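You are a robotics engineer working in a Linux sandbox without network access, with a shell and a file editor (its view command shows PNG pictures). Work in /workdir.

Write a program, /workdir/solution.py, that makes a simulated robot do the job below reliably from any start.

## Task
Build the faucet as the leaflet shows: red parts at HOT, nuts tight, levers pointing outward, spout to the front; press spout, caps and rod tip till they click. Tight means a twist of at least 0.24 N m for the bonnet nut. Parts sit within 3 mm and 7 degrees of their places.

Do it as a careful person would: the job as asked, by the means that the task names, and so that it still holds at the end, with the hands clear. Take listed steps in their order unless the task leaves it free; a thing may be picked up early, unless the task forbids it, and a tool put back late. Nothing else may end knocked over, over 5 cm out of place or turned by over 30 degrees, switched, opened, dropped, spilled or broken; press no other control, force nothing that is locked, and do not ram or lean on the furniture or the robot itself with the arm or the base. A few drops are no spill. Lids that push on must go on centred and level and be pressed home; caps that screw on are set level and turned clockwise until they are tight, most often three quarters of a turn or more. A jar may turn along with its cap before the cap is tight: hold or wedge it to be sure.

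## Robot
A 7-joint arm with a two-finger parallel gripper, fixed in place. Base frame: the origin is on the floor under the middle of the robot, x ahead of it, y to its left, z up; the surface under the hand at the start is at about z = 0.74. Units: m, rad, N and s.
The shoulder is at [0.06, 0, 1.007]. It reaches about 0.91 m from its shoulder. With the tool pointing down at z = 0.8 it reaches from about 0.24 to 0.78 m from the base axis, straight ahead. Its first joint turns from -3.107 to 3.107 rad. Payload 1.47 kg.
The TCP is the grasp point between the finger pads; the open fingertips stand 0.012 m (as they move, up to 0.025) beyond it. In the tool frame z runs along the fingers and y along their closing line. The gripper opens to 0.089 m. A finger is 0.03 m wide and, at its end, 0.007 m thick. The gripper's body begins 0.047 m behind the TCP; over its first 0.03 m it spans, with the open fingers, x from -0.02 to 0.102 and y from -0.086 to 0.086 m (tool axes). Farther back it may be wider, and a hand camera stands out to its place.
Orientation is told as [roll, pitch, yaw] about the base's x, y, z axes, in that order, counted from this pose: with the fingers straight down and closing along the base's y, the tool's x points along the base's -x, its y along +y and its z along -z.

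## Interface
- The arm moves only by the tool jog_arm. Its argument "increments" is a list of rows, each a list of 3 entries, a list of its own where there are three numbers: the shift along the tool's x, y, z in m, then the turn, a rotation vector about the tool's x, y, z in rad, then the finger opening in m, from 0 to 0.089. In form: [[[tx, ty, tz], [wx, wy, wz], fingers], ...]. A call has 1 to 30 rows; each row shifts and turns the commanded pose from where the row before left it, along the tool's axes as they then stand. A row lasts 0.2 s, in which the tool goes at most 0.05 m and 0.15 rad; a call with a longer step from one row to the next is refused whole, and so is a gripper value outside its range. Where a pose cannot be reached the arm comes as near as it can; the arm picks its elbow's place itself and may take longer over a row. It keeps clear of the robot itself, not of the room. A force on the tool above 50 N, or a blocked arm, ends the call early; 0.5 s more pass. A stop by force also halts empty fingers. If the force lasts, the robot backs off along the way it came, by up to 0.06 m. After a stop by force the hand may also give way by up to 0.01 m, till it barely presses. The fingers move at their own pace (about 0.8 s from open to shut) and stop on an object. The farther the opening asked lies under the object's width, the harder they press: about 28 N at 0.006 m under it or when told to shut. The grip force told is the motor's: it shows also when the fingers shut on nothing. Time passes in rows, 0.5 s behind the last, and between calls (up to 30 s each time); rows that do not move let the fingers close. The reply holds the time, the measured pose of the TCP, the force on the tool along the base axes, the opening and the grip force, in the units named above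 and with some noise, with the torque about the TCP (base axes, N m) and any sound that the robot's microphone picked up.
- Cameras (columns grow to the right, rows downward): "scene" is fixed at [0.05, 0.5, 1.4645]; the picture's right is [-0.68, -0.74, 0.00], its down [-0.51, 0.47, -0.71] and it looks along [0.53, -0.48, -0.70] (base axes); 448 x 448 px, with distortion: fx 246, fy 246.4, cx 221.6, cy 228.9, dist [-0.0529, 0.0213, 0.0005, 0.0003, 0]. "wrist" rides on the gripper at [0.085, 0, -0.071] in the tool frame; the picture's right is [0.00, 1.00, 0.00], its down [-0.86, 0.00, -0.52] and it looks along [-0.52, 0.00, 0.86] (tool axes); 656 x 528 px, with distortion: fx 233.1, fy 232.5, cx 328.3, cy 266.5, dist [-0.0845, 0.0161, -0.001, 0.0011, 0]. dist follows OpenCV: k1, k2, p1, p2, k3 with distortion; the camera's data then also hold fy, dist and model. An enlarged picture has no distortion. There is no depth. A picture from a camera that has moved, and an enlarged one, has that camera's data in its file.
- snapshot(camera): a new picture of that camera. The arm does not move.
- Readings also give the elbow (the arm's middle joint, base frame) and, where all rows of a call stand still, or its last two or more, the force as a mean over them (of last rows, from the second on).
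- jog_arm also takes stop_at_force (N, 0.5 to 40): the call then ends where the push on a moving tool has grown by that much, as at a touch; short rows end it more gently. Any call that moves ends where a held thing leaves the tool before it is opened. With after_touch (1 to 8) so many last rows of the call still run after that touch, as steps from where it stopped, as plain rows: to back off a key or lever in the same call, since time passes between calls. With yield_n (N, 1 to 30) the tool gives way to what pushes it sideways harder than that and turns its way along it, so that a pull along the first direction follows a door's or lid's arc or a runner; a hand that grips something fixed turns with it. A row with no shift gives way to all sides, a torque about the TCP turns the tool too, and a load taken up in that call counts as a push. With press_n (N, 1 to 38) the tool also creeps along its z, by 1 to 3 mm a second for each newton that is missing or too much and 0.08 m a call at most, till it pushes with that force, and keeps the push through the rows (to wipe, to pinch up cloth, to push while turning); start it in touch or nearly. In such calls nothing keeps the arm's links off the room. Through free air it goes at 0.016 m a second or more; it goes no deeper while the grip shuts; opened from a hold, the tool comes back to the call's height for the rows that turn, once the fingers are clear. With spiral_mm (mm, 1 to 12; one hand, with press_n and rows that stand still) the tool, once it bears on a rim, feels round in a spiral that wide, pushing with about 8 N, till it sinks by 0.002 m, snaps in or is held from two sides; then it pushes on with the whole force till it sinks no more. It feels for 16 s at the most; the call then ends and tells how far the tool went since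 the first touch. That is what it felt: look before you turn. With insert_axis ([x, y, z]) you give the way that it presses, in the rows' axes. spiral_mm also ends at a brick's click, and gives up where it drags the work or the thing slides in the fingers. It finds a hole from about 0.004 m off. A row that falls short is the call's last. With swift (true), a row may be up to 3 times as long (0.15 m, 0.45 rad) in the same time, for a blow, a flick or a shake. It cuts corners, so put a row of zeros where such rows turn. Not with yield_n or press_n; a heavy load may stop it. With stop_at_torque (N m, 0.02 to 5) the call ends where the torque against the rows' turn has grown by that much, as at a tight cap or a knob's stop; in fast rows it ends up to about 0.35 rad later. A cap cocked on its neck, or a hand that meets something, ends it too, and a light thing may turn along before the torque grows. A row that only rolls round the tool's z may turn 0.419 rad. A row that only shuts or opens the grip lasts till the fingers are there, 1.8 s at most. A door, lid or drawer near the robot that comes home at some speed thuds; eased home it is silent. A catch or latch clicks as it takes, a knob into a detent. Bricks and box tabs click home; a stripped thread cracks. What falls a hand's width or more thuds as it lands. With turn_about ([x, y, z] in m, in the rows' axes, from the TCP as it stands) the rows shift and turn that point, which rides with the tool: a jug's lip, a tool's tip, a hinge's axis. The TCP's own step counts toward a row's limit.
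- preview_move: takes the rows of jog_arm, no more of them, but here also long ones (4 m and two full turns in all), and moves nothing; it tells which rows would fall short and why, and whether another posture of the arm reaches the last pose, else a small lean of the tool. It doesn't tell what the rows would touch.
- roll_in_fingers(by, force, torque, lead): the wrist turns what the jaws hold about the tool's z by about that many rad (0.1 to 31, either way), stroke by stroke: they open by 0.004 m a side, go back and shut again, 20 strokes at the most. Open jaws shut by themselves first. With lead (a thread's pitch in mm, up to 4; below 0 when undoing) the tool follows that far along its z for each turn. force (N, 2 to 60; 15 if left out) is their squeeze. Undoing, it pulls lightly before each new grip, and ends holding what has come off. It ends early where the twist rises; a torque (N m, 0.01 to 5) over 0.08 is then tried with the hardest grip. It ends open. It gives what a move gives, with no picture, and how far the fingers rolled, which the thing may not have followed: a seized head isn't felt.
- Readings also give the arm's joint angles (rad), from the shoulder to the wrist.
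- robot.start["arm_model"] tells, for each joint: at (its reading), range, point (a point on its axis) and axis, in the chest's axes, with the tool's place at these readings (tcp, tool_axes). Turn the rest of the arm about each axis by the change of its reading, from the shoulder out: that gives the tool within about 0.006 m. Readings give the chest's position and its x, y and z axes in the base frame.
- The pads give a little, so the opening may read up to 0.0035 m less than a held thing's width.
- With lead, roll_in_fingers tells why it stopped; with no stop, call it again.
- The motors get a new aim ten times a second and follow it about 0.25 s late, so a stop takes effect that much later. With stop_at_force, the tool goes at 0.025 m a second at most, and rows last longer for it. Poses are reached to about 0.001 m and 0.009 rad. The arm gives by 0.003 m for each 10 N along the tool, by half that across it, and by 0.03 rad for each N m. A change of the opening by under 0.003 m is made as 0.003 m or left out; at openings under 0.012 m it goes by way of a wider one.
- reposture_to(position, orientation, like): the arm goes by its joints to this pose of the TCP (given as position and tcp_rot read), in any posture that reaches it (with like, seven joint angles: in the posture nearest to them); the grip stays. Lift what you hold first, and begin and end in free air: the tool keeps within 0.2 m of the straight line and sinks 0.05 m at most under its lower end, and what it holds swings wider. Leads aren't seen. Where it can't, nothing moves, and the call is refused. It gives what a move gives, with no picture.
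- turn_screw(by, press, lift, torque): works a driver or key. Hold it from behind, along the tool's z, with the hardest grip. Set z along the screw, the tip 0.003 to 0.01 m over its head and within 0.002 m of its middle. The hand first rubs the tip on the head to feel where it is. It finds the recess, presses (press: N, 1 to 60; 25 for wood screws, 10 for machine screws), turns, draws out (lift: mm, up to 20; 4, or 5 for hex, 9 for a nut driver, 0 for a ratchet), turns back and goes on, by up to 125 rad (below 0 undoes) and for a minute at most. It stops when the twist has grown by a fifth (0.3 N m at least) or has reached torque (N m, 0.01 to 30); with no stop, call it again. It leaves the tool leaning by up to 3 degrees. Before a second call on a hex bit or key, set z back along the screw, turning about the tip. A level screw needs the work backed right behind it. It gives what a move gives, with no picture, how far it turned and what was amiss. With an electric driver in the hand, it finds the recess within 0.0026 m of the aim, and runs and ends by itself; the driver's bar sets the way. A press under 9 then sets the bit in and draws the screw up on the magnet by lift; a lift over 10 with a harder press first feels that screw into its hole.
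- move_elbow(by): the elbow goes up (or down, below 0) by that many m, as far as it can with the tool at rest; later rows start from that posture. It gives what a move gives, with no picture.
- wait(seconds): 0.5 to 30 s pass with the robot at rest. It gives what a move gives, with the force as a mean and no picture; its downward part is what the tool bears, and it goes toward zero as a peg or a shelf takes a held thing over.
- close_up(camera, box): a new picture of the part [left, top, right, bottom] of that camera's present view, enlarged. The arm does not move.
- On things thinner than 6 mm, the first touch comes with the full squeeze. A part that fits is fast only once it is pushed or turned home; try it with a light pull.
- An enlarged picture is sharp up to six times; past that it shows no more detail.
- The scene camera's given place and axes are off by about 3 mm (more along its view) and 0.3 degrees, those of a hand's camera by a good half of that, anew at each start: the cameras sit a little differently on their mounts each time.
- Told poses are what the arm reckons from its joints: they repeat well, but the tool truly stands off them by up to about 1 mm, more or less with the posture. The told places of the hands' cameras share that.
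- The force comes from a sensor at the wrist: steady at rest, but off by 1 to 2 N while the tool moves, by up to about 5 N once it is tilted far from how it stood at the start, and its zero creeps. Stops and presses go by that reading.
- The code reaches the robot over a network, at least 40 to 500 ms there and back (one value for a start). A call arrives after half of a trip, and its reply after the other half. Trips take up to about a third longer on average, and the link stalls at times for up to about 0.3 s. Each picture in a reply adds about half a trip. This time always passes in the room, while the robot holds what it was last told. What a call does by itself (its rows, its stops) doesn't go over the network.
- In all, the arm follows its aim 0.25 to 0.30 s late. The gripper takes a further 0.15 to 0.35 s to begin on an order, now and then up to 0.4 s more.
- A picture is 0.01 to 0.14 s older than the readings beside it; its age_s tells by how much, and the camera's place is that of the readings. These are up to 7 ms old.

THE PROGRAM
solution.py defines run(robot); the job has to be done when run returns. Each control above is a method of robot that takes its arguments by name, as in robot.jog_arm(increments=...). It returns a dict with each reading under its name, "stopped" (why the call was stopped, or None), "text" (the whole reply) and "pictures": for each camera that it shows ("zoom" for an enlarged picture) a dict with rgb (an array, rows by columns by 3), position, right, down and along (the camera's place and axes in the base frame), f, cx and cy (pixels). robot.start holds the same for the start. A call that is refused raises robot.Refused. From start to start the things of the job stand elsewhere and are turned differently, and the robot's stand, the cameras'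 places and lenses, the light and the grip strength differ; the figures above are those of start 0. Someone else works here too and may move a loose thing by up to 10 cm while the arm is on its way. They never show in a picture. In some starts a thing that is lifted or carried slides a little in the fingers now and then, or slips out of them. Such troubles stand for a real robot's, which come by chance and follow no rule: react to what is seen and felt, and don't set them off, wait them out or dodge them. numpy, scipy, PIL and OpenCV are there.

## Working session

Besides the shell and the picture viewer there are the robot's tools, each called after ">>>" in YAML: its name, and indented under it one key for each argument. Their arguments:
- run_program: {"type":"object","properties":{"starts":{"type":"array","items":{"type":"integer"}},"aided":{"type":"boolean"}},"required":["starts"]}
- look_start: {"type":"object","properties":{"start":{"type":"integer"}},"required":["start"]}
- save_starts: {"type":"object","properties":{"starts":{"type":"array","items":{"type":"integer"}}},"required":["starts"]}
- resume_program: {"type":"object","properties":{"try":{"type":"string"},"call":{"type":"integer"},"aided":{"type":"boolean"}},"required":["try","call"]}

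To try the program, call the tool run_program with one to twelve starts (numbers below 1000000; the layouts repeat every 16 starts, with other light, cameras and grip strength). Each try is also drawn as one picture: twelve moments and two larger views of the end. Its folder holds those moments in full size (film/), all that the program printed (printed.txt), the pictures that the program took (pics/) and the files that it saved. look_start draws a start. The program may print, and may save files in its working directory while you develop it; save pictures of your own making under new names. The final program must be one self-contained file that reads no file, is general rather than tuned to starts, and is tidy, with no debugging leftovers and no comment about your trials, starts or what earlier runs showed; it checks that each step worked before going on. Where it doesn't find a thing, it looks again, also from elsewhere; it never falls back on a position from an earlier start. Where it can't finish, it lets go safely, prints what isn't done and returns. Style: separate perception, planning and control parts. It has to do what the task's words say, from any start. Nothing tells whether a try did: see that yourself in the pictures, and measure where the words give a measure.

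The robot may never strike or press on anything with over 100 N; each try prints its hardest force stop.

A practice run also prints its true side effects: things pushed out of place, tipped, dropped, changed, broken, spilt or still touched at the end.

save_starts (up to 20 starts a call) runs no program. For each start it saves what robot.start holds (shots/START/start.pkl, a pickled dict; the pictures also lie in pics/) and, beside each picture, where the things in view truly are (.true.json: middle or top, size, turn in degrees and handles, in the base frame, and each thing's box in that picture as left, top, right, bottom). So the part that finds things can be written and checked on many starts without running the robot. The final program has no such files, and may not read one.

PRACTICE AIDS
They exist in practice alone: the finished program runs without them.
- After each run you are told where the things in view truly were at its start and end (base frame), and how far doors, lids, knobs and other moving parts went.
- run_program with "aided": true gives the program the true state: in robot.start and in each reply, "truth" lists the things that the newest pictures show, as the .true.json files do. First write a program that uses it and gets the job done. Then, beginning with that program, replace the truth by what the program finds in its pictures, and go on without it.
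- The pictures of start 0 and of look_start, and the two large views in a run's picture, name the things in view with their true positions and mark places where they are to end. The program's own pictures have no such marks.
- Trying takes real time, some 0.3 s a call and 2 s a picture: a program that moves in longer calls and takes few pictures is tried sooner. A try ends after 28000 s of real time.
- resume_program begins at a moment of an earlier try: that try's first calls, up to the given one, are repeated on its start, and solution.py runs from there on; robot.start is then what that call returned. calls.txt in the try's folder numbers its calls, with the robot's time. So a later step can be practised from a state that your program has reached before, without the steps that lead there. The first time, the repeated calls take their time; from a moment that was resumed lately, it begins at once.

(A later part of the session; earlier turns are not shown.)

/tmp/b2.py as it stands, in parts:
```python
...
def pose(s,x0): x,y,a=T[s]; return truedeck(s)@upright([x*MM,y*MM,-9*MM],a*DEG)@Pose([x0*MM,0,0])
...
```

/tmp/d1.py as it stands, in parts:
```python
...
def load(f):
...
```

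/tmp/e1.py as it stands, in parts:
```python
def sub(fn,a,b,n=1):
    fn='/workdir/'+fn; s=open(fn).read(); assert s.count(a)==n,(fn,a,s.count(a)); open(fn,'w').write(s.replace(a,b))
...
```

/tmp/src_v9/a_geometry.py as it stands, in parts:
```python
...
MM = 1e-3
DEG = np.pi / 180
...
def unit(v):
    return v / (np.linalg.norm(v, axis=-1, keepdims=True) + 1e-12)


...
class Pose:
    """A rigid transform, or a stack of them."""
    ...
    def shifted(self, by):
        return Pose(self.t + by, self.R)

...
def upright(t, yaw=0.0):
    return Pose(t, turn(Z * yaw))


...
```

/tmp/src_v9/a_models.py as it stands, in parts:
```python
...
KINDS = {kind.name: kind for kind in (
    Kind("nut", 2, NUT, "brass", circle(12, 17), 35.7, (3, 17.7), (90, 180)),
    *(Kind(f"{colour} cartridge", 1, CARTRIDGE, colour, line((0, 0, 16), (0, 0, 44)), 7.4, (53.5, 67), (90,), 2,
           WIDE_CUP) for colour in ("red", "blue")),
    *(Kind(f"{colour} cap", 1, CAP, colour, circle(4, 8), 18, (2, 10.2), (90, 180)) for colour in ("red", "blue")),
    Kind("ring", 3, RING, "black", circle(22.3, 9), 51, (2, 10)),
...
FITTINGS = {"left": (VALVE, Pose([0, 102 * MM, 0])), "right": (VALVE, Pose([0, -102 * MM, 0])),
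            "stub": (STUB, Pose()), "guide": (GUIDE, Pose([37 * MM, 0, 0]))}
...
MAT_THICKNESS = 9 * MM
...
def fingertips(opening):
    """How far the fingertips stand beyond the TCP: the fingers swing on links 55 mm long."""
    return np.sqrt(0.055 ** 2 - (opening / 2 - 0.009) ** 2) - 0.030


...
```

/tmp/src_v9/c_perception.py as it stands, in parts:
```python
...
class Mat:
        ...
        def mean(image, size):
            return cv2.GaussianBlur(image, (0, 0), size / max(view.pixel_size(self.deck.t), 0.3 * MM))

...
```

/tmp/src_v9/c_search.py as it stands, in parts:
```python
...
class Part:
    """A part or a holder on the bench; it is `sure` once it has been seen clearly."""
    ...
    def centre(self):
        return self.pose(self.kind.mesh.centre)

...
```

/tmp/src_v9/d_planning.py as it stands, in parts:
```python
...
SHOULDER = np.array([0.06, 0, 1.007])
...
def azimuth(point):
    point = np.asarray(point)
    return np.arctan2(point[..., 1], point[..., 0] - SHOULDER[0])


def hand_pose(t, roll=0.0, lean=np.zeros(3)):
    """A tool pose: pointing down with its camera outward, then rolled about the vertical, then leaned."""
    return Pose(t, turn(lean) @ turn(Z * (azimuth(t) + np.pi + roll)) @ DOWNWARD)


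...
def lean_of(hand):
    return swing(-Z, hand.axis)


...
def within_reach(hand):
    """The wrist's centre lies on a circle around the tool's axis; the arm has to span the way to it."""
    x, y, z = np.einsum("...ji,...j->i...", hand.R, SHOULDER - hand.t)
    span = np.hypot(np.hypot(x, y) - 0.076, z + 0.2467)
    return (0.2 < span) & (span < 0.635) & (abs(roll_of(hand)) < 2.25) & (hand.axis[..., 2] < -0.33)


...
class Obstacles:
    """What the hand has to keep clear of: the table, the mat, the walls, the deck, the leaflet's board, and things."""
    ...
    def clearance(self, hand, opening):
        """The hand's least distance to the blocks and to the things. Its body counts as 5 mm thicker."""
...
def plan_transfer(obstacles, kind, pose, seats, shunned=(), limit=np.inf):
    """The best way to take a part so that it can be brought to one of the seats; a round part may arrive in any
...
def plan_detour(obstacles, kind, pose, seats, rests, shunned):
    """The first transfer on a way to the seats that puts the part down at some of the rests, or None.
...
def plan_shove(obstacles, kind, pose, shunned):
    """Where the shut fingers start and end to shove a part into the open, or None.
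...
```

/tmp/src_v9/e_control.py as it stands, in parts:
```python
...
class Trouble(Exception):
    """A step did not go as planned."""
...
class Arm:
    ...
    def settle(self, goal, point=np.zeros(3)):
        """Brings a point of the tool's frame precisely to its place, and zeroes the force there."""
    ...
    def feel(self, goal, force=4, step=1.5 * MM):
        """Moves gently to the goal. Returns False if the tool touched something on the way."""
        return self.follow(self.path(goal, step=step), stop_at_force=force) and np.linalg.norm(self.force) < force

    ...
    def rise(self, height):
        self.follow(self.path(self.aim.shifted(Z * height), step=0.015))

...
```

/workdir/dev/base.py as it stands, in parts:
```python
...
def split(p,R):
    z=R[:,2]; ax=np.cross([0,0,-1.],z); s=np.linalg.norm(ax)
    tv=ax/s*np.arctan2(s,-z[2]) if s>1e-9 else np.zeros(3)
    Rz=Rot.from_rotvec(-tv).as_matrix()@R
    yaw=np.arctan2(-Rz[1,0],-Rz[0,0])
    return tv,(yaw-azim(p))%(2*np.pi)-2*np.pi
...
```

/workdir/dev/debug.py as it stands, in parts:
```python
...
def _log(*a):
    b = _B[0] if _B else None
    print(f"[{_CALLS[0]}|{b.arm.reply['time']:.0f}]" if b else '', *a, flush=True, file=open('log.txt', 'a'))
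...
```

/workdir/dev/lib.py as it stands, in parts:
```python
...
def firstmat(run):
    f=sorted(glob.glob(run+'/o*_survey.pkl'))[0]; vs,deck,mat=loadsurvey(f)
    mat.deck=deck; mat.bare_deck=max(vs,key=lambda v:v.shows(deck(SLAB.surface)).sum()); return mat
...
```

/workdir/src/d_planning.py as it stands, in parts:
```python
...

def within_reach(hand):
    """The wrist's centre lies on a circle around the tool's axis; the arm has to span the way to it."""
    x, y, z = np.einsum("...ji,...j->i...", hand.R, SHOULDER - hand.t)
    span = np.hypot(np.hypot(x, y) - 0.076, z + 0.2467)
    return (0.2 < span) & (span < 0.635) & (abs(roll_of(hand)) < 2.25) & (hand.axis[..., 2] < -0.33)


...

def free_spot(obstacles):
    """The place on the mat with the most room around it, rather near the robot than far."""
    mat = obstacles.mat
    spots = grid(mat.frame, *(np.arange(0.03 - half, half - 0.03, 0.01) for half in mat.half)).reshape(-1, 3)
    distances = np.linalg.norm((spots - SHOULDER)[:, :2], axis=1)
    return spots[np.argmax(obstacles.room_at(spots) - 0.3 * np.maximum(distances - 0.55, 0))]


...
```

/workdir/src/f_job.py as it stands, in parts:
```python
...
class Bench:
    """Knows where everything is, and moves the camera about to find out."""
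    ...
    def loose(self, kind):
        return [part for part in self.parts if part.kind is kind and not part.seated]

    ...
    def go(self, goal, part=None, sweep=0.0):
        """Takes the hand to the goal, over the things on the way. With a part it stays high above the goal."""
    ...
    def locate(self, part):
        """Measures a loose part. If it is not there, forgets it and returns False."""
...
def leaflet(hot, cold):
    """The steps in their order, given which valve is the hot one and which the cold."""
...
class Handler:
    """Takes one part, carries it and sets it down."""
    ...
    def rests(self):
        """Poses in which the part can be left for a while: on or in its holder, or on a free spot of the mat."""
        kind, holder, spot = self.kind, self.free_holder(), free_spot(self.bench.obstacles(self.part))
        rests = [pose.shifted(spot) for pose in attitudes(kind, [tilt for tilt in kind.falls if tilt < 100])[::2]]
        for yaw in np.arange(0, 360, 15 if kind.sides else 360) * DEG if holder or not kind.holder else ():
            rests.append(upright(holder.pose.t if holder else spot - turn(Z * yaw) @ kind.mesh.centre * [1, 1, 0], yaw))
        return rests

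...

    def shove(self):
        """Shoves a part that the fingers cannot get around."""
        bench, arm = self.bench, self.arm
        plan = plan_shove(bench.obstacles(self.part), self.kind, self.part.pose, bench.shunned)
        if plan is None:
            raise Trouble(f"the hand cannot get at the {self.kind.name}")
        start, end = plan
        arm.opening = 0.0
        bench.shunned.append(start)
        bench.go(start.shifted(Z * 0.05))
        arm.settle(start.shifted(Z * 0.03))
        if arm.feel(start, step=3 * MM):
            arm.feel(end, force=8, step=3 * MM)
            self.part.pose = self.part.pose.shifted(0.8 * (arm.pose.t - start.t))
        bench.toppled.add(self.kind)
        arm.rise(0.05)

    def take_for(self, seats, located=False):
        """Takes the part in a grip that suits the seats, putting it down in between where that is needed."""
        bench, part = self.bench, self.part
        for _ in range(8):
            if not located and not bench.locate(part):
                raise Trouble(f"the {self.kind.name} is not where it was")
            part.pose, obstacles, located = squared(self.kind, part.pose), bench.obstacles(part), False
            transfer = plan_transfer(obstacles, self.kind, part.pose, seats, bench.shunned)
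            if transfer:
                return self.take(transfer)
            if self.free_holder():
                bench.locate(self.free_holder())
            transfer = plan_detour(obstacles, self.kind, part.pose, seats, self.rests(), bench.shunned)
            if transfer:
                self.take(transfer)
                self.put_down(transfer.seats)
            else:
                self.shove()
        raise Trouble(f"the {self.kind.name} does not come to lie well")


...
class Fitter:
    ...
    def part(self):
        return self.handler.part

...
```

```bash
cd /workdir && cat > /tmp/far.py <<'E'
exec(open('/workdir/dev/lib.py').read())
mat=firstmat('/workdir/runs/035_start33'); deck=mat.deck
class B: pass
def planfor(K,pose):
    step=next(s for s in leaflet('left','right') if s.kind==K.name)
    o=Obstacles(mat,deck,[deck@Pose([.16,0,-MAT_THICKNESS])],[(m,deck@p) for m,p in FITTINGS.values()])
    seats=[deck@FITTINGS[step.fitting][1]@upright([0,0,step.height*MM],h*DEG) for h in step.headings]
    H=Handler.__new__(Handler); H.kind=K; H.part=None; H.bench=B(); H.bench.obstacles=lambda p:o; H.free_holder=lambda:None
    t=plan_transfer(o,K,pose,seats); d='D'
    if not t: t=plan_detour(o,K,pose,seats,H.rests(),()); d='r'
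    if not t: return 'shove' if plan_shove(o,K,pose,[]) else '-'
    return d+str(round(np.linalg.norm(lean_of(pose@t.grip))/DEG))
if __name__=='__main__':
  az=azimuth([.26,.867])
  for name in ('ring','nut','red cap','bell','lever','tip'):
    K=KINDS[name]; out=[]
    for r in np.arange(.78,.92,.015):
        p=upright([.06+r*np.cos(az),r*np.sin(az),deck.t[2]-.009],0.5)
        out.append(f'{r:.3f}:{planfor(K,p)}')
    print(name,*out,flush=True)
E
time python3 /tmp/far.py; python3 - <<'E'
import glob,json,numpy as np
rows=[]
for d in sorted(glob.glob('/workdir/shots/*')):
    T={}
    for f in glob.glob(d+'/pics/*.true.json'):
        for t in json.load(open(f))['things']: T[(t['name'],tuple(t['centre']))]=t
    r=sorted(((np.hypot(c[0]-.06,c[1]),n) for n,c in T if 'leaflet' not in n),reverse=True)[:4]
    print(d.split('/')[-1],[(round(a,3),n.split()[-2]+n.split()[-1]) for a,n in r])
E
```

```text
ring 0.780:- 0.795:D24 0.810:D33 0.825:D33 0.840:D45 0.855:D45 0.870:D56 0.885:- 0.900:- 0.915:-
nut 0.780:D45 0.795:D24 0.810:D24 0.825:D33 0.840:D33 0.855:D45 0.870:D56 0.885:- 0.900:- 0.915:-
red cap 0.780:- 0.795:D24 0.810:D33 0.825:D33 0.840:D45 0.855:D45 0.870:D56 0.885:- 0.900:- 0.915:-
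bell 0.780:D24 0.795:D24 0.810:D24 0.825:D33 0.840:D33 0.855:D45 0.870:D56 0.885:- 0.900:- 0.915:-
lever 0.780:- 0.795:D45 0.810:D45 0.825:- 0.840:- 0.855:- 0.870:- 0.885:- 0.900:- 0.915:-
tip 0.780:D45 0.795:D24 0.810:D33 0.825:D33 0.840:D45 0.855:D45 0.870:D56 0.885:- 0.900:- 0.915:-
0 [(np.float64(0.606), 'bonnetnut'), (np.float64(0.597), 'bonnetnut'), (np.float64(0.575), 'bluecartridge'), (np.float64(0.568), 'redcartridge')]
1 [(np.float64(0.795), 'basering'), (np.float64(0.686), 'bonnetnut'), (np.float64(0.659), 'bonnetnut'), (np.float64(0.657), 'indexcap')]
10 [(np.float64(0.687), 'bellcover'), (np.float64(0.666), 'bonnetnut'), (np.float64(0.628), 'redcartridge'), (np.float64(0.58), 'bonnetnut')]
11 [(np.float64(0.752), 'bellcover'), (np.float64(0.738), 'bonnetnut'), (np.float64(0.729), 'indexcap'), (np.float64(0.698), 'redcartridge')]
12 [(np.float64(0.769), 'bellcover'), (np.float64(0.73), 'bonnetnut'), (np.float64(0.7), 'bluecartridge'), (np.float64(0.69), 'bonnetnut')]
13 [(np.float64(0.664), 'bellcover'), (np.float64(0.662), 'indexcap'), (np.float64(0.597), 'bonnetnut'), (np.float64(0.589), 'bonnetnut')]
14 [(np.float64(0.607), 'bonnetnut'), (np.float64(0.602), 'bellcover'), (np.float64(0.565), 'redcartridge'), (np.float64(0.532), 'faucetspout')]
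15 [(np.float64(0.806), 'bellcover'), (np.float64(0.752), 'bonnetnut'), (np.float64(0.717), 'redcartridge'), (np.float64(0.687), 'bonnetnut')]
2 [(np.float64(0.757), 'indexcap'), (np.float64(0.707), 'bonnetnut'), (np.float64(0.7), 'bonnetnut'), (np.float64(0.683), 'bluecartridge')]
3 [(np.float64(0.769), 'bellcover'), (np.float64(0.737), 'indexcap'), (np.float64(0.731), 'bonnetnut'), (np.float64(0.698), 'redcartridge')]
4 [(np.float64(0.642), 'bonnetnut'), (np.float64(0.607), 'bluecartridge'), (np.float64(0.596), 'bonnetnut'), (np.float64(0.596), 'indexcap')]
5 [(np.float64(0.787), 'bellcover'), (np.float64(0.721), 'bonnetnut'), (np.float64(0.71), 'indexcap'), (np.float64(0.707), 'bonnetnut')]
6 [(np.float64(0.696), 'bellcover'), (np.float64(0.669), 'bellcover'), (np.float64(0.663), 'bonnetnut'), (np.float64(0.662), 'bonnetnut')]
7 [(np.float64(0.724), 'bellcover'), (np.float64(0.683), 'bonnetnut'), (np.float64(0.651), 'redcartridge'), (np.float64(0.644), 'bonnetnut')]
8 [(np.float64(0.694), 'bellcover'), (np.float64(0.646), 'indexcap'), (np.float64(0.639), 'bonnetnut'), (np.float64(0.607), 'bluecartridge')]
9 [(np.float64(0.71), 'bellcover'), (np.float64(0.699), 'indexcap'), (np.float64(0.663), 'bonnetnut'), (np.float64(0.661), 'bonnetnut')]
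real	0m45.799s
user	1m9.555s
sys	0m0.175s
```

```bash
cd /workdir && python3 - <<'E'
import pickle,numpy as np
from scipy.spatial.transform import Rotation as R
from scipy.optimize import minimize
s=pickle.load(open('shots/1/start.pkl','rb')); m=s['arm_model']
print(m)
E
cat dev/debug.py | head -80; cat dev/mkd.sh; cat dev/rod_test.py
```

```text
{'at': [1.88827, 0.0192, 0.01972, 1.68058, 0.00105, 1.44234, -1.23063], 'range': [[-3.05433, 3.05433], [-2.02458, 2.05949], [-3.05433, 3.05433], [-0.05236, 3.15905], [-3.05433, 3.05433], [-1.65806, 3.10669], [-3.05433, 3.05433]], 'point': [[0.06, 0.0, 0.0], [0.06, 0.0, 0.0], [0.0582, 0.0054, 0.2929], [0.0409, 0.0549, 0.2919], [-0.0748, 0.3848, 0.3247], [-0.0748, 0.3848, 0.3247], [-0.1, 0.4565, 0.2277]], 'axis': [[0.0, 0.0, 1.0], [-0.95, -0.3121, 0.0], [-0.006, 0.0183, 0.9998], [-0.9437, -0.3308, 0.0004], [-0.3281, 0.9358, -0.1286], [-0.9437, -0.3307, 0.0014], [-0.0012, -0.0009, -1.0]], 'slides': [False, False, False, False, False, False, False], 'tcp': [-0.1002, 0.4563, 0.0779], 'tool_axes': [[-1.0, 0.0031, 0.0012], [0.0031, 1.0, -0.0009], [-0.0012, -0.0009, -1.0]]}


# ---- development only ----
import time as _time, traceback as _tb, pickle as _pk, sys as _sys
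np.set_printoptions(suppress=True, linewidth=200)
_N = [0]; _T0 = _time.time(); _B = []; _TRUTH = {}
def _log(*a):
    b = _B[0] if _B else None
    print(f"[{_CALLS[0]}|{b.arm.reply['time']:.0f}]" if b else '', *a, flush=True, file=open('log.txt', 'a'))
_CALLS = [0]
def _dump(views, mesh, pose, tag):
    ims = []
    for v in views:
        im = v.rgb[..., ::-1].copy()
        for p in v.outline(mesh, pose, 220)[1]: cv2.circle(im, tuple(int(round(c * 16)) for c in p), 14, (255, 0, 255), -1, cv2.LINE_AA, 4)
        ims.append(cv2.resize(im, (492, 396), interpolation=cv2.INTER_AREA))
    _N[0] += 1; cv2.imwrite(f'o{_N[0]:03d}_{tag}.jpg', np.hstack(ims))
def _name(mesh):
    return next((k.lower() for k, v in globals().items() if v is mesh and k.isupper()), 'mesh')
def _true(mesh, pose):
    c = pose(mesh.centre); key = {'bell': 'bell', 'cap': 'cap', 'tip': 'tip', 'rod': 'lift rod'}.get(_name(mesh), _name(mesh))
    T = [t for t in _TRUTH.get('now', []) if key in t['name']]
    if not T: return ''
    t = min(T, key=lambda t: np.linalg.norm(c - t['centre']))
    return f"err {((c - t['centre']) / MM).round(1)} tilt {t.get('tilt')} yaw {t.get('yaw')}"
_refine = refine
def refine(views, mesh, pose, *a, **k):
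    p, s = _refine(views, mesh, pose, *a, **k)
    who = _sys._getframe(1).f_code.co_name
    if who in ('check', 'sight'):
        R = _B[0].arm.pose.R
        _log(f"  {who} {_name(mesh)} s={s:.2f} d(tool)={((p(mesh.centre) - pose(mesh.centre)) @ R / MM).round(1)} r={(turn_vector(p.R @ pose.R.T) @ R / DEG).round(1)}", _true(mesh, p))
        _dump(views, mesh, p, f'{who}_{_name(mesh)}')
    return p, s
_fit_resting = fit_loose
def fit_loose(views, kind, guess, mat, *a, **k):
    p, s = _fit_resting(views, kind, guess, mat, *a, **k)
    _log(f"  locate {kind.name} s={s:.2f} at {(p.t / MM).round(1)} moved {((p(kind.mesh.centre) - guess(kind.mesh.centre)) / MM).round(1)} tilt {p.tilt / DEG:.1f} yaw {p.yaw / DEG:.0f}", _true(kind.mesh, p))
    _dump(views, kind.mesh, p, 'locate_' + _name(kind.mesh))
    _pk.dump(dict(views=[(v.rgb, v.f, v.centre, v.camera.t, v.camera.R) for v in views], guess=(guess.t, guess.R), pose=(p.t, p.R), kind=kind.name, mat=(mat.frame.t, mat.frame.R, mat.half, mat.tint, mat.table_tint), truth=_TRUTH.get('now')), open(f'o{_N[0]:03d}_locate.pkl', 'wb')) if kind.mesh in (SPOUT, BELL, ROD) or s < 0.55 else None
    return p, s
_plan_transfer = plan_transfer
def plan_transfer(o, kind, pose, seats, *a, **k):
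    t = _time.time(); r = _plan_transfer(o, kind, pose, seats, *a, **k)
    if 'limit' in k: return r
    if r:
        h = pose @ r.grip; lean, roll = lean_of(h), roll_of(h)
        _log(f"  plan cost {r.cost:.2f} grip-lean {np.arccos(min(1,-r.grip.axis[2])) / DEG:.0f} lean {np.linalg.norm(lean) / DEG:.0f} roll {roll:.2f} at {(r.grip.inverse().t / MM).round(1)} open {r.opening / MM:.0f} ({_time.time() - t:.1f}s)")
    else: _log('  no plan', f'({_time.time() - t:.1f}s)')
    return r
def _wrap(cls, name, after):
    old = getattr(cls, name)
    def f(self, *a, **k):
        r = old(self, *a, **k); after(self, r, *a, **k); return r
    setattr(cls, name, f)
_note = Arm.note
def _note2(self, reply, aim=None):
    if reply.get('heard'): _log('    heard', reply['heard'], 'F', reply['contact_force'])
    if reply.get('stopped') and 'changed by as much' not in reply['stopped']: _log('    stopped:', reply['stopped'])
    _note(self, reply, aim)
Arm.note = _note2
def _felt(s, r, goal, *a, **k):
    if not r: _log(f'    touch {((s.pose.t - goal.t) / MM).round(1)} F {s.force.round(1)}')
_wrap(Arm, 'feel', _felt)
_wrap(Arm, 'grip', lambda s, r, w: _log(f'    grip {s.width / MM:.1f} of {w / MM:.1f} F {s.force.round(1)} {s.reply["finger_force"]}N'))
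_wrap(Arm, 'press', lambda s, r, f, *a, **k: _log(f'    pressed {f} rest F {s.force.round(1)} z {s.pose.t[2]:.4f}'))
_wrap(Arm, 'unwind', lambda s, r: _log('    unwound', np.round(s.reply['joint angles'], 2)))
_wrap(Handler, 'shove', lambda s, r: _log('    SHOVED'))
_wrap(Handler, 'set_down', lambda s, r, h, o: _log(f'    SET DOWN tilt {s.part.pose.tilt / DEG:.0f} lean {np.linalg.norm(lean_of(h)) / DEG:.0f}'))
_wrap(Arm, 'screw', lambda s, r, *a, **k: _log(f'    screw {r} z {s.pose.t[2]:.4f}'))
def _spotted(s, r, views, spots, kinds, *a, **k):
    _log('spot', [(p.kind.name, round(float(p.score), 2), (s.deck.inverse()(p.centre)[:2] / MM).round().astype(int).tolist()) for p in s.parts if p.kind in kinds and not p.seated], 'missing', [k.name for k in kinds if s.missing(k)])
    _N[0] += 1
    _pk.dump(dict(views=[(v.rgb, v.f, v.centre, v.camera.t, v.camera.R, 0, 0) for v in views], deck=(s.deck.t, s.deck.R), mat=(s.mat.frame.t, s.mat.frame.R, s.mat.half, s.mat.tint, s.mat.table_tint), truth=_TRUTH.get('now')), open(f'o{_N[0]:03d}_survey.pkl', 'wb'))
_wrap(Bench, 'spot', _spotted)
_fit = Fitter.run
def _fit2(self):
    _log(f'STEP {self.step} real {_time.time() - _T0:.0f}s')
    return _fit(self)
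Fitter.run = _fit2
cd /workdir; cat src/[a-y]*.py > solution.py; cat >> solution.py; cat dev/debug.py >> solution.py; python3 -m pyflakes solution.py 2>/dev/null | grep -v redefinition; python3 -c "import runpy; runpy.run_path('solution.py')"


_leaflet = leaflet
def leaflet(hot, cold):
    return [s for s in _leaflet(hot, cold) if s.kind in ("spout", "rod", "tip") or (s.kind, s.fitting) == ("ring", "stub")]
_straighten = straighten_rod; _NUDGED = set()
def straighten_rod(bench):
    arm, pivot = bench.arm, bench.deck(ROD_PIVOT)
    stack = [p for p in bench.parts if np.hypot(*(p.pose.t - pivot)[:2]) < 7 * MM and p.kind.mesh in (ROD, TIP)]
    spout = any(p.kind.mesh is SPOUT and np.hypot(*(p.pose.t - bench.deck.t)[:2]) < 5 * MM for p in bench.parts)
    if stack and (len(stack), spout) not in _NUDGED:
        _NUDGED.add((len(stack), spout))
        part = max(stack, key=lambda p: p.centre[2]); kind = part.kind
        home = upright([*pivot[:2], part.pose.t[2] - (1.6 * MM if kind.mesh is TIP and not part.seated else 0)])
        transfer = plan_transfer(bench.obstacles(part), kind, home, [home])
        h = Handler(bench, Part(kind, home)); h.reach(transfer); arm.set_fingers(0)
        a = np.random.default_rng(int(abs(bench.deck.t[0]) * 1e6) + len(_NUDGED)).uniform(0, 6.28)
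        arm.feel(arm.aim.turned(np.array([np.cos(a), np.sin(a), 0]) * 3.7 * DEG, pivot), force=4)
        h.let_go(transfer.opening + 6 * MM); _log('NUDGED', round(a, 2))
    return _straighten(bench)
```

```bash
cd /workdir && cat /tmp/ed.py; cat /tmp/ed.py - > /tmp/e1.py <<'E'
sub(L,'''def within_reach(hand):
    """The wrist's centre lies on a circle around the tool's axis; the arm has to span the way to it."""
''','''def within_reach(hand, longest=0.635):
    """The wrist's centre lies on a circle around the tool's axis; the arm has to span the way to it."""
''')
sub(L,'(span < 0.635)','(span < longest)')
sub(L,'''def free_spot(obstacles):
''','''def plan_drag(obstacles, kind, pose):
    """Where the shut fingers start and end to drag a far part nearer, or None. Their lower edge bears on its top,
    as near to the middle as the arm reaches when it is all but straight."""
    points = pose(kind.mesh.surface)
    top = points[points[:, 2] > points[:, 2].max() - 2 * MM]
    middle, inward = top.mean(0), unit((SHOULDER - top.mean(0)) * [1, 1, 0])
    for share, lean in itertools.product(np.linspace(0, 0.9, 7), (0.4, 0.6, 0.8, 1.0)):
        start = hand_pose(middle + inward * share * ((top - middle) @ inward).max(), 0, np.cross(Z, inward) * lean)
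        start = start.shifted(-start.R @ [-15 * MM, 0, fingertips(0)])
        end = start.shifted(inward * 0.045)
        if all(within_reach(hand.shifted(-Z * 5 * MM), 0.643) and obstacles.clearance(hand, 0)[1] > 3 * MM
               for hand in (start, end)) and obstacles.clearance(start, 0)[0] > 0:
            return start, end
    return None


def free_spot(obstacles):
''')
sub(J,'''    def shove(self):
        """Shoves a part that the fingers cannot get around."""
        bench, arm = self.bench, self.arm
        plan = plan_shove(bench.obstacles(self.part), self.kind, self.part.pose, bench.shunned)
        if plan is None:
            raise Trouble(f"the hand cannot get at the {self.kind.name}")
        start, end = plan
        arm.opening = 0.0
        bench.shunned.append(start)
        bench.go(start.shifted(Z * 0.05))
        arm.settle(start.shifted(Z * 0.03))
        if arm.feel(start, step=3 * MM):
            arm.feel(end, force=8, step=3 * MM)
            self.part.pose = self.part.pose.shifted(0.8 * (arm.pose.t - start.t))
        bench.toppled.add(self.kind)
        arm.rise(0.05)
''','''    def shove(self, start, end):
        """Shoves the part with the shut fingers from beside it."""
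        arm = self.arm
        self.bench.go(start.shifted(Z * 0.05))
        arm.settle(start.shifted(Z * 0.03))
        if arm.feel(start, step=3 * MM):
            arm.feel(end, force=8, step=3 * MM)
            self.part.pose = self.part.pose.shifted(0.8 * (arm.pose.t - start.t))

    def drag(self, start, end):
        """Sets the shut fingers down on the part and draws it along."""
        arm, way = self.arm, end.t - start.t
        self.bench.go(start.shifted(Z * 0.04 + way))
        arm.move(start.shifted(Z * 0.012), step=0.01)
        arm.settle(start.shifted(Z * 0.012))
        arm.feel(start.shifted(-Z * 0.01), force=3)
        touch = arm.pose
        arm.feel(touch.shifted(way), force=8, step=3 * MM)
        self.part.pose = self.part.pose.shifted((arm.pose.t - touch.t) * [0.8, 0.8, 0])

    def budge(self):
        """Moves a part that the fingers cannot get around: into the open, or nearer to the robot."""
        bench, obstacles = self.bench, self.bench.obstacles(self.part)
        move, plan = self.shove, plan_shove(obstacles, self.kind, self.part.pose, bench.shunned)
        if plan is None and not within_reach(hand_pose(self.part.centre)):
            move, plan = self.drag, plan_drag(obstacles, self.kind, self.part.pose)
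        if plan is None:
            raise Trouble(f"the hand cannot get at the {self.kind.name}")
        self.arm.opening = 0.0
        bench.shunned.append(plan[0])
        bench.toppled.add(self.kind)
        move(*plan)
        self.arm.rise(0.05)
''')
sub(J,'''            else:
                self.shove()
''','''            else:
                self.budge()
''')
E
python3 /tmp/e1.py; sed -i "s/_wrap(Handler, 'shove', lambda s, r: _log('    SHOVED'))/_wrap(Handler, 'shove', lambda s, r, *a: _log('    SHOVED'))\n_wrap(Handler, 'drag', lambda s, r, a, b: _log('    DRAGGED', a.t.round(4), s.arm.pose.t.round(4), np.round(s.arm.reply['joint angles'], 2)))/" dev/debug.py
cat > /tmp/far2.py <<'E'
exec(open('/tmp/far.py').read().split("if __name__")[0])
az=azimuth([.26,.867])
o=Obstacles(mat,deck,[deck@Pose([.16,0,-MAT_THICKNESS])],[(m,deck@p) for m,p in FITTINGS.values()])
for name in ('ring','nut','red cap','bell','lever','tip'):
    K=KINDS[name]; out=[]
    for r in np.arange(.83,.93,.01):
        p=upright([.06+r*np.cos(az),r*np.sin(az),deck.t[2]-.009],0.5)
        d=plan_drag(o,K,p)
        out.append(f'{r:.2f}:'+('-' if not d else f'{np.linalg.norm(lean_of(d[0])):.1f}/{(r-np.hypot(*(d[0]([-.015,0,fingertips(0)])-SHOULDER)[:2]))/MM:.0f}'))
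    print(name,*out,flush=True)
E
python3 /tmp/far2.py; sed -n '/^def fit_loose/,/^def /p' src/c_search.py; sed -n 80,130p dev/debug.py
```

```text
def sub(fn,a,b,n=1):
    fn='/workdir/'+fn; s=open(fn).read(); assert s.count(a)==n,(fn,a,s.count(a)); open(fn,'w').write(s.replace(a,b))
G='src/a_geometry.py'; M='src/a_models.py'; V='src/b_vision.py'; P='src/c_perception.py'; S='src/c_search.py'; L='src/d_planning.py'; C='src/e_control.py'; J='src/f_job.py'; D='dev/debug.py'
ring 0.83:0.6/-0 0.84:0.6/-0 0.85:0.8/-0 0.86:0.8/-0 0.87:1.0/-0 0.88:1.0/-0 0.89:1.0/11 0.90:1.0/19 0.91:- 0.92:- 0.93:-
nut 0.83:0.6/-0 0.84:0.6/-0 0.85:0.8/-0 0.86:0.8/-0 0.87:0.8/-0 0.88:1.0/-0 0.89:1.0/8 0.90:1.0/16 0.91:- 0.92:- 0.93:-
red cap 0.83:0.6/-0 0.84:0.6/-0 0.85:0.8/-0 0.86:0.8/-0 0.87:1.0/-0 0.88:1.0/-0 0.89:- 0.90:- 0.91:- 0.92:- 0.93:-
bell 0.83:0.6/-0 0.84:0.6/-0 0.85:0.8/-0 0.86:0.8/-0 0.87:0.8/-0 0.88:1.0/-0 0.89:1.0/-0 0.90:1.0/10 0.91:- 0.92:- 0.93:-
lever 0.83:0.6/-2 0.84:0.6/-2 0.85:0.8/-2 0.86:0.8/-2 0.87:1.0/-2 0.88:1.0/-2 0.89:1.0/8 0.90:- 0.91:- 0.92:- 0.93:-
tip 0.83:0.6/-0 0.84:0.6/-0 0.85:0.8/-0 0.86:0.8/-0 0.87:1.0/-0 0.88:1.0/-0 0.89:- 0.90:- 0.91:- 0.92:- 0.93:-
def fit_loose(views, kind, guess, mat, things, fallen):
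    """The pose and score of a loose part in close pictures. One that may have fallen is tried in all attitudes,
    and the one that explains the most edges wins."""
    def explained(fit):
        return (fit[1] - 0.3) * sum(len(np.unique(view.outline(mesh, fit[0], 900)[1] // 3, axis=0)) for view in views)

    mesh, fits = kind.mesh, [fit_resting(views, kind, guess, mat)]
    if kind.sides == 1:
        fits = [wiggle(views, mesh, *fits[0])]
    if fits[0][1] > 0.55 and (not fallen or kind.sides == 1 or kind.sides and fits[0][0].tilt < 0.5):
        return fits[0]
    coarse, spots = [view.coarse(guess.t, 0.6 * MM) for view in views], guess(mesh.centre) + disc(0.03, 4 * MM)
    others = find_parts(coarse, kind, mat, spots, things, (0,))[:2]
    others += find_parts(coarse, kind, mat, spots, things, kind.falls)[:4] if fallen and kind.falls else []
    fits += [fit_resting(views, kind, other.pose, mat) for other in others]
    if fallen and best(fits)[1] < 0.6:
        starts = [levelled(kind, pose, pose(mesh.centre)) for pose, _ in sorted(fits, key=explained)]
        propped = [part.pose for part in find_parts(coarse, kind, mat, spots, things, (35, 55, 125, 145))[:3]]
        for start in [*{round(start.tilt, 1): start for start in starts}.values(), *propped]:
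            pose, score = fit_askew(views, mesh, [start], 8 * MM, (-8 * MM, 12 * MM))
            fits.append((pose, score - 0.06))
    if kind.sides == 1:
        return best(wiggle(views, mesh, *fit) for fit in sorted(fits, key=explained)[-4:])
    pose = max(fits, key=explained)[0]
    if fallen and kind.falls and not kind.sides:
        flipped = pose.turned(unit(swing(Z, pose.axis)) * np.pi, pose(mesh.centre))
        fits.append(fit_resting(views, kind, mat.rest(mesh, flipped), mat))
    if mesh is CARTRIDGE and pose.tilt > 0.5:
        return best(refine(views, mesh, pose.turned(pose.axis * spin * DEG), [0.001] * 3 + [0.05] * 3, reaches=(5, 3))
                    for spin in range(0, 180, 15))
    return max(fits, key=explained)
    return _fit(self)
Fitter.run = _fit2
_tinit = Trouble.__init__
def _tinit2(self, *a):
    _log('TROUBLE', *a, 'at', _B[0].arm.pose.t.round(3), 'in', [f.name for f in _tb.extract_stack()[-6:-1]]); _tinit(self, *a)
Trouble.__init__ = _tinit2
_fit_in_hand = fit_in_hand
def fit_in_hand(view, kind, hand, held):
    h, s = _fit_in_hand(view, kind, hand, held); mesh = kind.mesh
    _log(f"  in_hand {_name(mesh)} s={s:.2f} d(tool)={((h(mesh.centre) - held(mesh.centre)) / MM).round(1)} r={(turn_vector(h.R @ held.R.T) / DEG).round(1)}", _true(mesh, hand @ h))
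    _dump([view], mesh, hand @ h, 'in_hand_' + _name(mesh))
    if s < 0.55 or np.linalg.norm(h.t - held.t) > 2 * MM: _pk.dump(dict(view=(view.rgb, view.f, view.centre, view.camera.t, view.camera.R), hand=(hand.t, hand.R), held=(held.t, held.R), mesh=_name(mesh), width=_B[0].arm.width, truth=_TRUTH.get('now')), open(f'o{_N[0]:03d}_hand.pkl', 'wb'))
    return h, s
_fit_nearby = fit_nearby
def fit_nearby(view, mesh, pose):
    p, s = _fit_nearby(view, mesh, pose); who = _sys._getframe(1).f_code.co_name
    _log(f"  {who} {_name(mesh)} s={s:.2f} d(tool)={((p(mesh.centre) - pose(mesh.centre)) @ _B[0].arm.pose.R / MM).round(1)}", _true(mesh, p) if who == 'reach' else '')
    _dump([view], mesh, p, who + '_' + _name(mesh)); return p, s
_fit_on_post = fit_on_post
def fit_on_post(views, kind, seat):
    p, s = _fit_on_post(views, kind, seat); off = seat.inverse() @ p
    _log(f"  on_post {kind.name} s={s:.2f} off {(off.t / MM).round(1)} tilt {off.tilt / DEG:.0f}", _true(kind.mesh, p))
    _dump(views, kind.mesh, p, 'on_post'); return p, s
_fit_leaning = fit_leaning
def fit_leaning(views, mesh, pose, pivot):
    p, s = _fit_leaning(views, mesh, pose, pivot); top = Z * (0.084 if mesh is ROD else 0.0131)
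    _log(f"  leaning {_name(mesh)} s={s:.2f} top off {((p(top) - pose(top)) / MM).round(1)} tilt {p.tilt / DEG:.1f}", _true(mesh, p))
    _dump(views, mesh, p, 'leaning'); return p, s
_init = Bench.__init__
def _init2(self, robot, *a):
    _init(self, robot, *a); _B[:] = [self]
Bench.__init__ = _init2
class _Robot:
    def __init__(self, robot): self._r = robot
    def __getattr__(self, name):
        f = getattr(self._r, name)
        if not callable(f) or isinstance(f, type): return f
        def g(**k):
            _CALLS[0] += 1; r = f(**k)
            if isinstance(r, dict) and r.get('truth'): _TRUTH['now'] = r['truth']['things'] if isinstance(r['truth'], dict) else r['truth']
            return r
        return g
_run = run
def run(robot):
    try: _run(_Robot(robot))
    except SystemExit: pass
    import resource; _log(f'END real {_time.time() - _T0:.0f}s cpu {_time.process_time():.0f}s {resource.getrusage(0).ru_maxrss // 1024}MB')
```

```bash
cd /workdir && cat > dev/drag_test.py <<'E'


_leaflet = leaflet
def leaflet(hot, cold):
    if _B and _B[0].parts:
        bench = _B[0]
        for name in ("bell", "nut", "blue cap"):
            part = max(bench.loose(KINDS[name]), key=lambda p: np.hypot(*(p.centre - SHOULDER)[:2]))
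            if np.hypot(*(part.centre - SHOULDER)[:2]) > 0.745 and bench.locate(part):
                _log("FORCED", name, part.centre.round(3))
                with suppress(Trouble):
                    Handler(bench, part).budge()
                    _log("AFTER", bench.locate(part), part.centre.round(3), round(part.pose.tilt / DEG))
    return _leaflet(hot, cold)[:3]
E
sh dev/mkd.sh < dev/drag_test.py
```

```text
(no output)
```

>>> run_program:
  starts: [113,111,101,114]
  aided: false

```text
start 113: the program ran to its end; ended at 267 s after 124 calls; force stops 0; side effects: none; picture: runs/045_start113/film.png
truly, at the start (base frame, m): red cartridge middle [0.59, 0.322, 0.785], turned -45.0 degrees; chrome bell cover middle [0.693, 0.137, 0.768], turned -143.0 degrees; faucet lever middle [0.477, 0.152, 0.757], turned -45.0 degrees; blue cartridge middle [0.307, 0.605, 0.785], turned -45.0 degrees; chrome bell cover middle [0.048, 0.492, 0.771], turned 65.0 degrees; faucet lever middle [0.138, 0.492, 0.757], turned 135.0 degrees; black base ring middle [0.214, 0.78, 0.75], turned 46.0 degrees; black base ring middle [0.265, 0.565, 0.754], turned -94.0 degrees; black base ring middle [0.436, 0.238, 0.754], turned -136.0 degrees; drain lift rod middle [0.162, 0.615, 0.794], turned -45.0 degrees; bonnet nut middle [0.662, 0.269, 0.758], turned -45.0 degrees; red index cap middle [0.62, 0.343, 0.755], turned 157.0 degrees; bonnet nut middle [0.254, 0.658, 0.758], turned -45.0 degrees; blue index cap middle [0.114, 0.393, 0.746], turned 144.0 degrees; faucet spout middle [0.567, 0.101, 0.803], turned -45.0 degrees; brass rod tip middle [0.353, 0.316, 0.757], turned -39.0 degrees
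truly, at the end (base frame, m): red cartridge middle [0.59, 0.322, 0.785], turned -45.0 degrees; chrome bell cover middle [0.693, 0.137, 0.768], turned -143.0 degrees; faucet lever middle [0.477, 0.152, 0.757], turned -45.0 degrees; blue cartridge middle [0.307, 0.605, 0.785], turned -45.0 degrees; chrome bell cover middle [0.048, 0.492, 0.771], turned 65.0 degrees; faucet lever middle [0.138, 0.492, 0.757], turned 135.0 degrees; black base ring middle [0.486, 0.356, 0.774], turned -35.0 degrees; black base ring middle [0.341, 0.5, 0.774], turned -119.0 degrees; black base ring middle [0.413, 0.428, 0.774], turned -114.0 degrees; drain lift rod middle [0.162, 0.615, 0.794], turned -45.0 degrees; bonnet nut middle [0.662, 0.269, 0.758], turned -45.0 degrees; red index cap middle [0.62, 0.343, 0.755], turned 157.0 degrees; bonnet nut middle [0.254, 0.658, 0.758], turned -45.0 degrees; blue index cap middle [0.114, 0.393, 0.746], turned 144.0 degrees; faucet spout middle [0.568, 0.101, 0.803], turned -45.0 degrees; brass rod tip middle [0.353, 0.316, 0.757], turned -39.0 degrees
The faucet is built.

start 111: the program ran to its end; ended at 576 s after 213 calls; force stops 0; side effects: none; picture: runs/045_start111/film.png
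truly, at the start (base frame, m): red cartridge middle [0.732, 0.251, 0.785], turned -45.0 degrees; chrome bell cover middle [0.863, 0.065, 0.762], turned 37.0 degrees; faucet lever middle [0.619, 0.081, 0.757], turned -45.0 degrees; blue cartridge middle [0.449, 0.534, 0.785], turned -45.0 degrees; chrome bell cover middle [0.142, 0.425, 0.767], turned 65.0 degrees; faucet lever middle [0.279, 0.421, 0.757], turned 135.0 degrees; black base ring middle [0.368, 0.258, 0.754], turned -153.0 degrees; black base ring middle [0.344, 0.342, 0.754], turned 61.0 degrees; black base ring middle [0.667, 0.206, 0.754], turned 46.0 degrees; drain lift rod middle [0.304, 0.545, 0.794], turned -45.0 degrees; bonnet nut middle [0.785, 0.198, 0.758], turned -45.0 degrees; red index cap middle [0.555, 0.21, 0.755], turned 28.0 degrees; bonnet nut middle [0.393, 0.601, 0.758], turned 9.0 degrees; blue index cap middle [0.373, 0.539, 0.755], turned 69.0 degrees; faucet spout middle [0.709, 0.031, 0.803], turned -45.0 degrees; brass rod tip middle [0.47, 0.207, 0.757], turned 50.0 degrees
truly, at the end (base frame, m): red cartridge middle [0.732, 0.251, 0.785], turned -45.0 degrees; chrome bell cover middle [0.838, 0.056, 0.762], turned 26.0 degrees; faucet lever middle [0.619, 0.082, 0.757], turned -45.0 degrees; blue cartridge middle [0.449, 0.534, 0.785], turned -45.0 degrees; chrome bell cover middle [0.142, 0.425, 0.767], turned 65.0 degrees; faucet lever middle [0.279, 0.421, 0.757], turned 135.0 degrees; black base ring middle [0.627, 0.286, 0.774], turned 157.0 degrees; black base ring middle [0.482, 0.429, 0.774], turned 54.0 degrees; black base ring middle [0.555, 0.358, 0.774], turned -17.0 degrees; drain lift rod middle [0.304, 0.545, 0.794], turned -45.0 degrees; bonnet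 nut middle [0.774, 0.199, 0.758], turned -43.0 degrees; red index cap middle [0.555, 0.21, 0.755], turned 28.0 degrees; bonnet nut middle [0.393, 0.601, 0.758], turned 9.0 degrees; blue index cap middle [0.373, 0.539, 0.755], turned 69.0 degrees; faucet spout middle [0.709, 0.03, 0.803], turned -45.0 degrees; brass rod tip middle [0.47, 0.207, 0.757], turned 50.0 degrees
ring (right): the ring has moved
The faucet is built.

start 101: the program ran to its end; ended at 269 s after 134 calls; force stops 0; side effects: none; picture: runs/045_start101/film.png
truly, at the start (base frame, m): red cartridge middle [0.661, 0.322, 0.785], turned -45.0 degrees; chrome bell cover middle [0.718, 0.182, 0.771], turned 82.0 degrees; faucet lever middle [0.548, 0.152, 0.757], turned -45.0 degrees; blue cartridge middle [0.378, 0.605, 0.785], turned -45.0 degrees; chrome bell cover middle [0.277, 0.757, 0.771], turned 90.0 degrees; faucet lever middle [0.209, 0.492, 0.757], turned 135.0 degrees; black base ring middle [0.165, 0.641, 0.754], turned -144.0 degrees; black base ring middle [0.297, 0.417, 0.754], turned -31.0 degrees; black base ring middle [0.465, 0.262, 0.754], turned 100.0 degrees; drain lift rod middle [0.233, 0.615, 0.794], turned -45.0 degrees; bonnet nut middle [0.714, 0.269, 0.758], turned -45.0 degrees; red index cap middle [0.665, 0.372, 0.755], turned 147.0 degrees; bonnet nut middle [0.322, 0.672, 0.758], turned 132.0 degrees; blue index cap middle [0.212, 0.423, 0.755], turned -38.0 degrees; faucet spout middle [0.63, 0.109, 0.765], turned -37.0 degrees; brass rod tip middle [0.416, 0.317, 0.757], turned -124.0 degrees
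truly, at the end (base frame, m): red cartridge middle [0.661, 0.322, 0.785], turned -45.0 degrees; chrome bell cover middle [0.718, 0.182, 0.771], turned 82.0 degrees; faucet lever middle [0.548, 0.152, 0.757], turned -45.0 degrees; blue cartridge middle [0.378, 0.605, 0.785], turned -45.0 degrees; chrome bell cover middle [0.265, 0.715, 0.771], turned 89.0 degrees; faucet lever middle [0.209, 0.492, 0.757], turned 135.0 degrees; black base ring middle [0.557, 0.356, 0.774], turned 145.0 degrees; black base ring middle [0.413, 0.5, 0.774], turned -36.0 degrees; black base ring middle [0.485, 0.428, 0.774], turned 118.0 degrees; drain lift rod middle [0.233, 0.615, 0.794], turned -45.0 degrees; bonnet nut middle [0.714, 0.269, 0.758], turned -45.0 degrees; red index cap middle [0.665, 0.372, 0.755], turned 147.0 degrees; bonnet nut middle [0.322, 0.672, 0.758], turned 132.0 degrees; blue index cap middle [0.212, 0.423, 0.755], turned -38.0 degrees; faucet spout middle [0.63, 0.109, 0.765], turned -37.0 degrees; brass rod tip middle [0.416, 0.317, 0.757], turned -124.0 degrees
The faucet is built.

start 114: the program ran to its end; ended at 216 s after 122 calls; force stops 0; side effects: none; picture: runs/045_start114/film.png
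truly, at the start (base frame, m): red cartridge middle [0.661, 0.322, 0.785], turned -45.0 degrees; chrome bell cover middle [0.651, 0.209, 0.771], turned 95.0 degrees; faucet lever middle [0.548, 0.152, 0.757], turned -45.0 degrees; blue cartridge middle [0.378, 0.605, 0.785], turned -45.0 degrees; chrome bell cover middle [0.144, 0.662, 0.768], turned 150.0 degrees; faucet lever middle [0.209, 0.492, 0.757], turned 135.0 degrees; black base ring middle [0.301, 0.541, 0.754], turned -45.0 degrees; black base ring middle [0.308, 0.392, 0.754], turned -45.0 degrees; black base ring middle [0.47, 0.192, 0.754], turned -74.0 degrees; drain lift rod middle [0.233, 0.615, 0.794], turned -45.0 degrees; bonnet nut middle [0.714, 0.269, 0.758], turned -45.0 degrees; red index cap middle [0.619, 0.294, 0.755], turned -35.0 degrees; bonnet nut middle [0.313, 0.653, 0.758], turned -24.0 degrees; blue index cap middle [0.355, 0.697, 0.755], turned -169.0 degrees; faucet spout middle [0.638, 0.101, 0.803], turned -45.0 degrees; brass rod tip middle [0.412, 0.325, 0.757], turned 122.0 degrees
truly, at the end (base frame, m): red cartridge middle [0.661, 0.322, 0.785], turned -45.0 degrees; chrome bell cover middle [0.651, 0.209, 0.771], turned 95.0 degrees; faucet lever middle [0.548, 0.152, 0.757], turned -45.0 degrees; blue cartridge middle [0.378, 0.605, 0.785], turned -45.0 degrees; chrome bell cover middle [0.144, 0.662, 0.768], turned 150.0 degrees; faucet lever middle [0.209, 0.492, 0.757], turned 135.0 degrees; black base ring middle [0.412, 0.501, 0.774], turned -57.0 degrees; black base ring middle [0.485, 0.428, 0.774], turned -56.0 degrees; black base ring middle [0.556, 0.356, 0.774], turned -67.0 degrees; drain lift rod middle [0.233, 0.615, 0.794], turned -45.0 degrees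; bonnet nut middle [0.714, 0.269, 0.758], turned -45.0 degrees; red index cap middle [0.619, 0.294, 0.755], turned -35.0 degrees; bonnet nut middle [0.313, 0.653, 0.758], turned -24.0 degrees; blue index cap middle [0.355, 0.697, 0.755], turned -169.0 degrees; faucet spout middle [0.638, 0.1, 0.803], turned -45.0 degrees; brass rod tip middle [0.412, 0.325, 0.757], turned 122.0 degrees
The faucet is built.
```

```bash
cd /workdir; grep -h -E "FORCED|AFTER|DRAGGED|TROUBLE" runs/045_start*/log.txt | cut -c1-200; cat > dev/drag_resume.py <<'E'


_leaflet = leaflet
def leaflet(hot, cold):
    return _leaflet(hot, cold)[2:3]
_stock = Bench.take_stock
def _stock2(self):
    if not any(p.seated for p in self.parts):
        for f in (self.valves[0], "stub"):
            p = Part(KINDS["ring"], self.deck @ FITTINGS[f][1] @ Pose([0, 0, 0.02])); p.seated = True; self.parts.append(p)
    return _stock(self)
Bench.take_stock = _stock2
E
sh dev/mkd.sh < dev/drag_resume.py; sed -n 112,132p runs/044_start113/calls.txt | tr '\n' ';'
```

```text
[56|126] FORCED bell [0.277 0.757 0.772]
[61|139]     DRAGGED [0.2784 0.7612 0.8227] [0.2658 0.7171 0.8205] [ 1.37  0.87 -0.11  1.33  0.14  0.55 -0.09]
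[66|146] AFTER True [0.265 0.715 0.771] 0
[54|115] FORCED bell [0.862 0.065 0.761]
[59|128]     DRAGGED [0.8651 0.0658 0.8121] [0.8203 0.0624 0.8141] [ 0.03  0.94  0.08  1.22 -0.1   0.57  0.05]
[64|137] AFTER True [0.837 0.056 0.761] 0
[68|155] FORCED nut [0.784 0.199 0.757]
[74|169]     DRAGGED [0.7881 0.2    0.7944] [0.7579 0.1913 0.7935] [ 0.15  0.84  0.14  1.47 -0.2   0.44  0.12]
[79|177] AFTER True [0.773 0.199 0.757] 0
[137|263] TROUBLE the ring has moved at [0.367 0.257 0.796] in ['run', 'place', 'take_for', 'take', 'reach']
[48|111] FORCED blue cap [0.355 0.698 0.755]
[48|111] TROUBLE the hand cannot get at the blue cap at [0.365 0.685 0.854] in ['<module>', 'run', 'run', 'leaflet', 'budge']
112 280.4 s jog_arm;113 280.8 s close_up;114 284.0 s jog_arm;115 284.3 s close_up;116 285.7 s jog_arm;117 288.4 s jog_arm;118 291.5 s reposture_to;119 294.6 s jog_arm;120 295.0 s close_up;121 298.2 s jog_arm;122 298.6 s close_up;123 301.3 s jog_arm;124 301.7 s close_up;125 304.9 s jog_arm;126 305.2 s close_up;127 307.7 s jog_arm;128 308.1 s close_up;129 315.0 s jog_arm;130 315.3 s close_up;131 317.9 s jog_arm;132 318.3 s close_up;
```

>>> resume_program:
  try: "044_start113"
  call: 130
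  aided: false

```text
start 113: the program ran to its end; ended at 596 s after 120 calls; force stops 0; side effects: none; picture: runs/046_start113/film.png
truly, at the start (base frame, m): red cartridge middle [0.59, 0.322, 0.785], turned -45.0 degrees; chrome bell cover middle [0.693, 0.137, 0.768], turned -143.0 degrees; faucet lever middle [0.477, 0.152, 0.757], turned -45.0 degrees; blue cartridge middle [0.307, 0.605, 0.785], turned -45.0 degrees; chrome bell cover middle [0.048, 0.492, 0.771], turned 65.0 degrees; faucet lever middle [0.138, 0.492, 0.757], turned 135.0 degrees; black base ring middle [0.214, 0.78, 0.75], turned 46.0 degrees; black base ring middle [0.265, 0.565, 0.754], turned -94.0 degrees; black base ring middle [0.436, 0.238, 0.754], turned -136.0 degrees; drain lift rod middle [0.162, 0.615, 0.794], turned -45.0 degrees; bonnet nut middle [0.662, 0.269, 0.758], turned -45.0 degrees; red index cap middle [0.62, 0.343, 0.755], turned 157.0 degrees; bonnet nut middle [0.254, 0.658, 0.758], turned -45.0 degrees; blue index cap middle [0.114, 0.393, 0.746], turned 144.0 degrees; faucet spout middle [0.567, 0.101, 0.803], turned -45.0 degrees; brass rod tip middle [0.353, 0.316, 0.757], turned -39.0 degrees
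truly, at the end (base frame, m): red cartridge middle [0.59, 0.322, 0.785], turned -45.0 degrees; faucet lever middle [0.477, 0.152, 0.757], turned -45.0 degrees; blue cartridge middle [0.307, 0.605, 0.785], turned -45.0 degrees; chrome bell cover middle [0.048, 0.492, 0.771], turned 65.0 degrees; faucet lever middle [0.138, 0.492, 0.757], turned 135.0 degrees; black base ring middle [0.486, 0.356, 0.774], turned 77.0 degrees; black base ring middle [0.341, 0.5, 0.774], turned -120.0 degrees; black base ring middle [0.413, 0.428, 0.774], turned -115.0 degrees; drain lift rod middle [0.162, 0.615, 0.794], turned -45.0 degrees; bonnet nut middle [0.662, 0.269, 0.758], turned -45.0 degrees; red index cap middle [0.62, 0.343, 0.755], turned 157.0 degrees; bonnet nut middle [0.254, 0.658, 0.758], turned -45.0 degrees; blue index cap middle [0.114, 0.393, 0.746], turned 144.0 degrees; faucet spout middle [0.568, 0.101, 0.803], turned -45.0 degrees; brass rod tip middle [0.353, 0.316, 0.757], turned -39.0 degrees; faucet deck middle [0.413, 0.428, 0.777], turned -45.0 degrees
The faucet is built.
```

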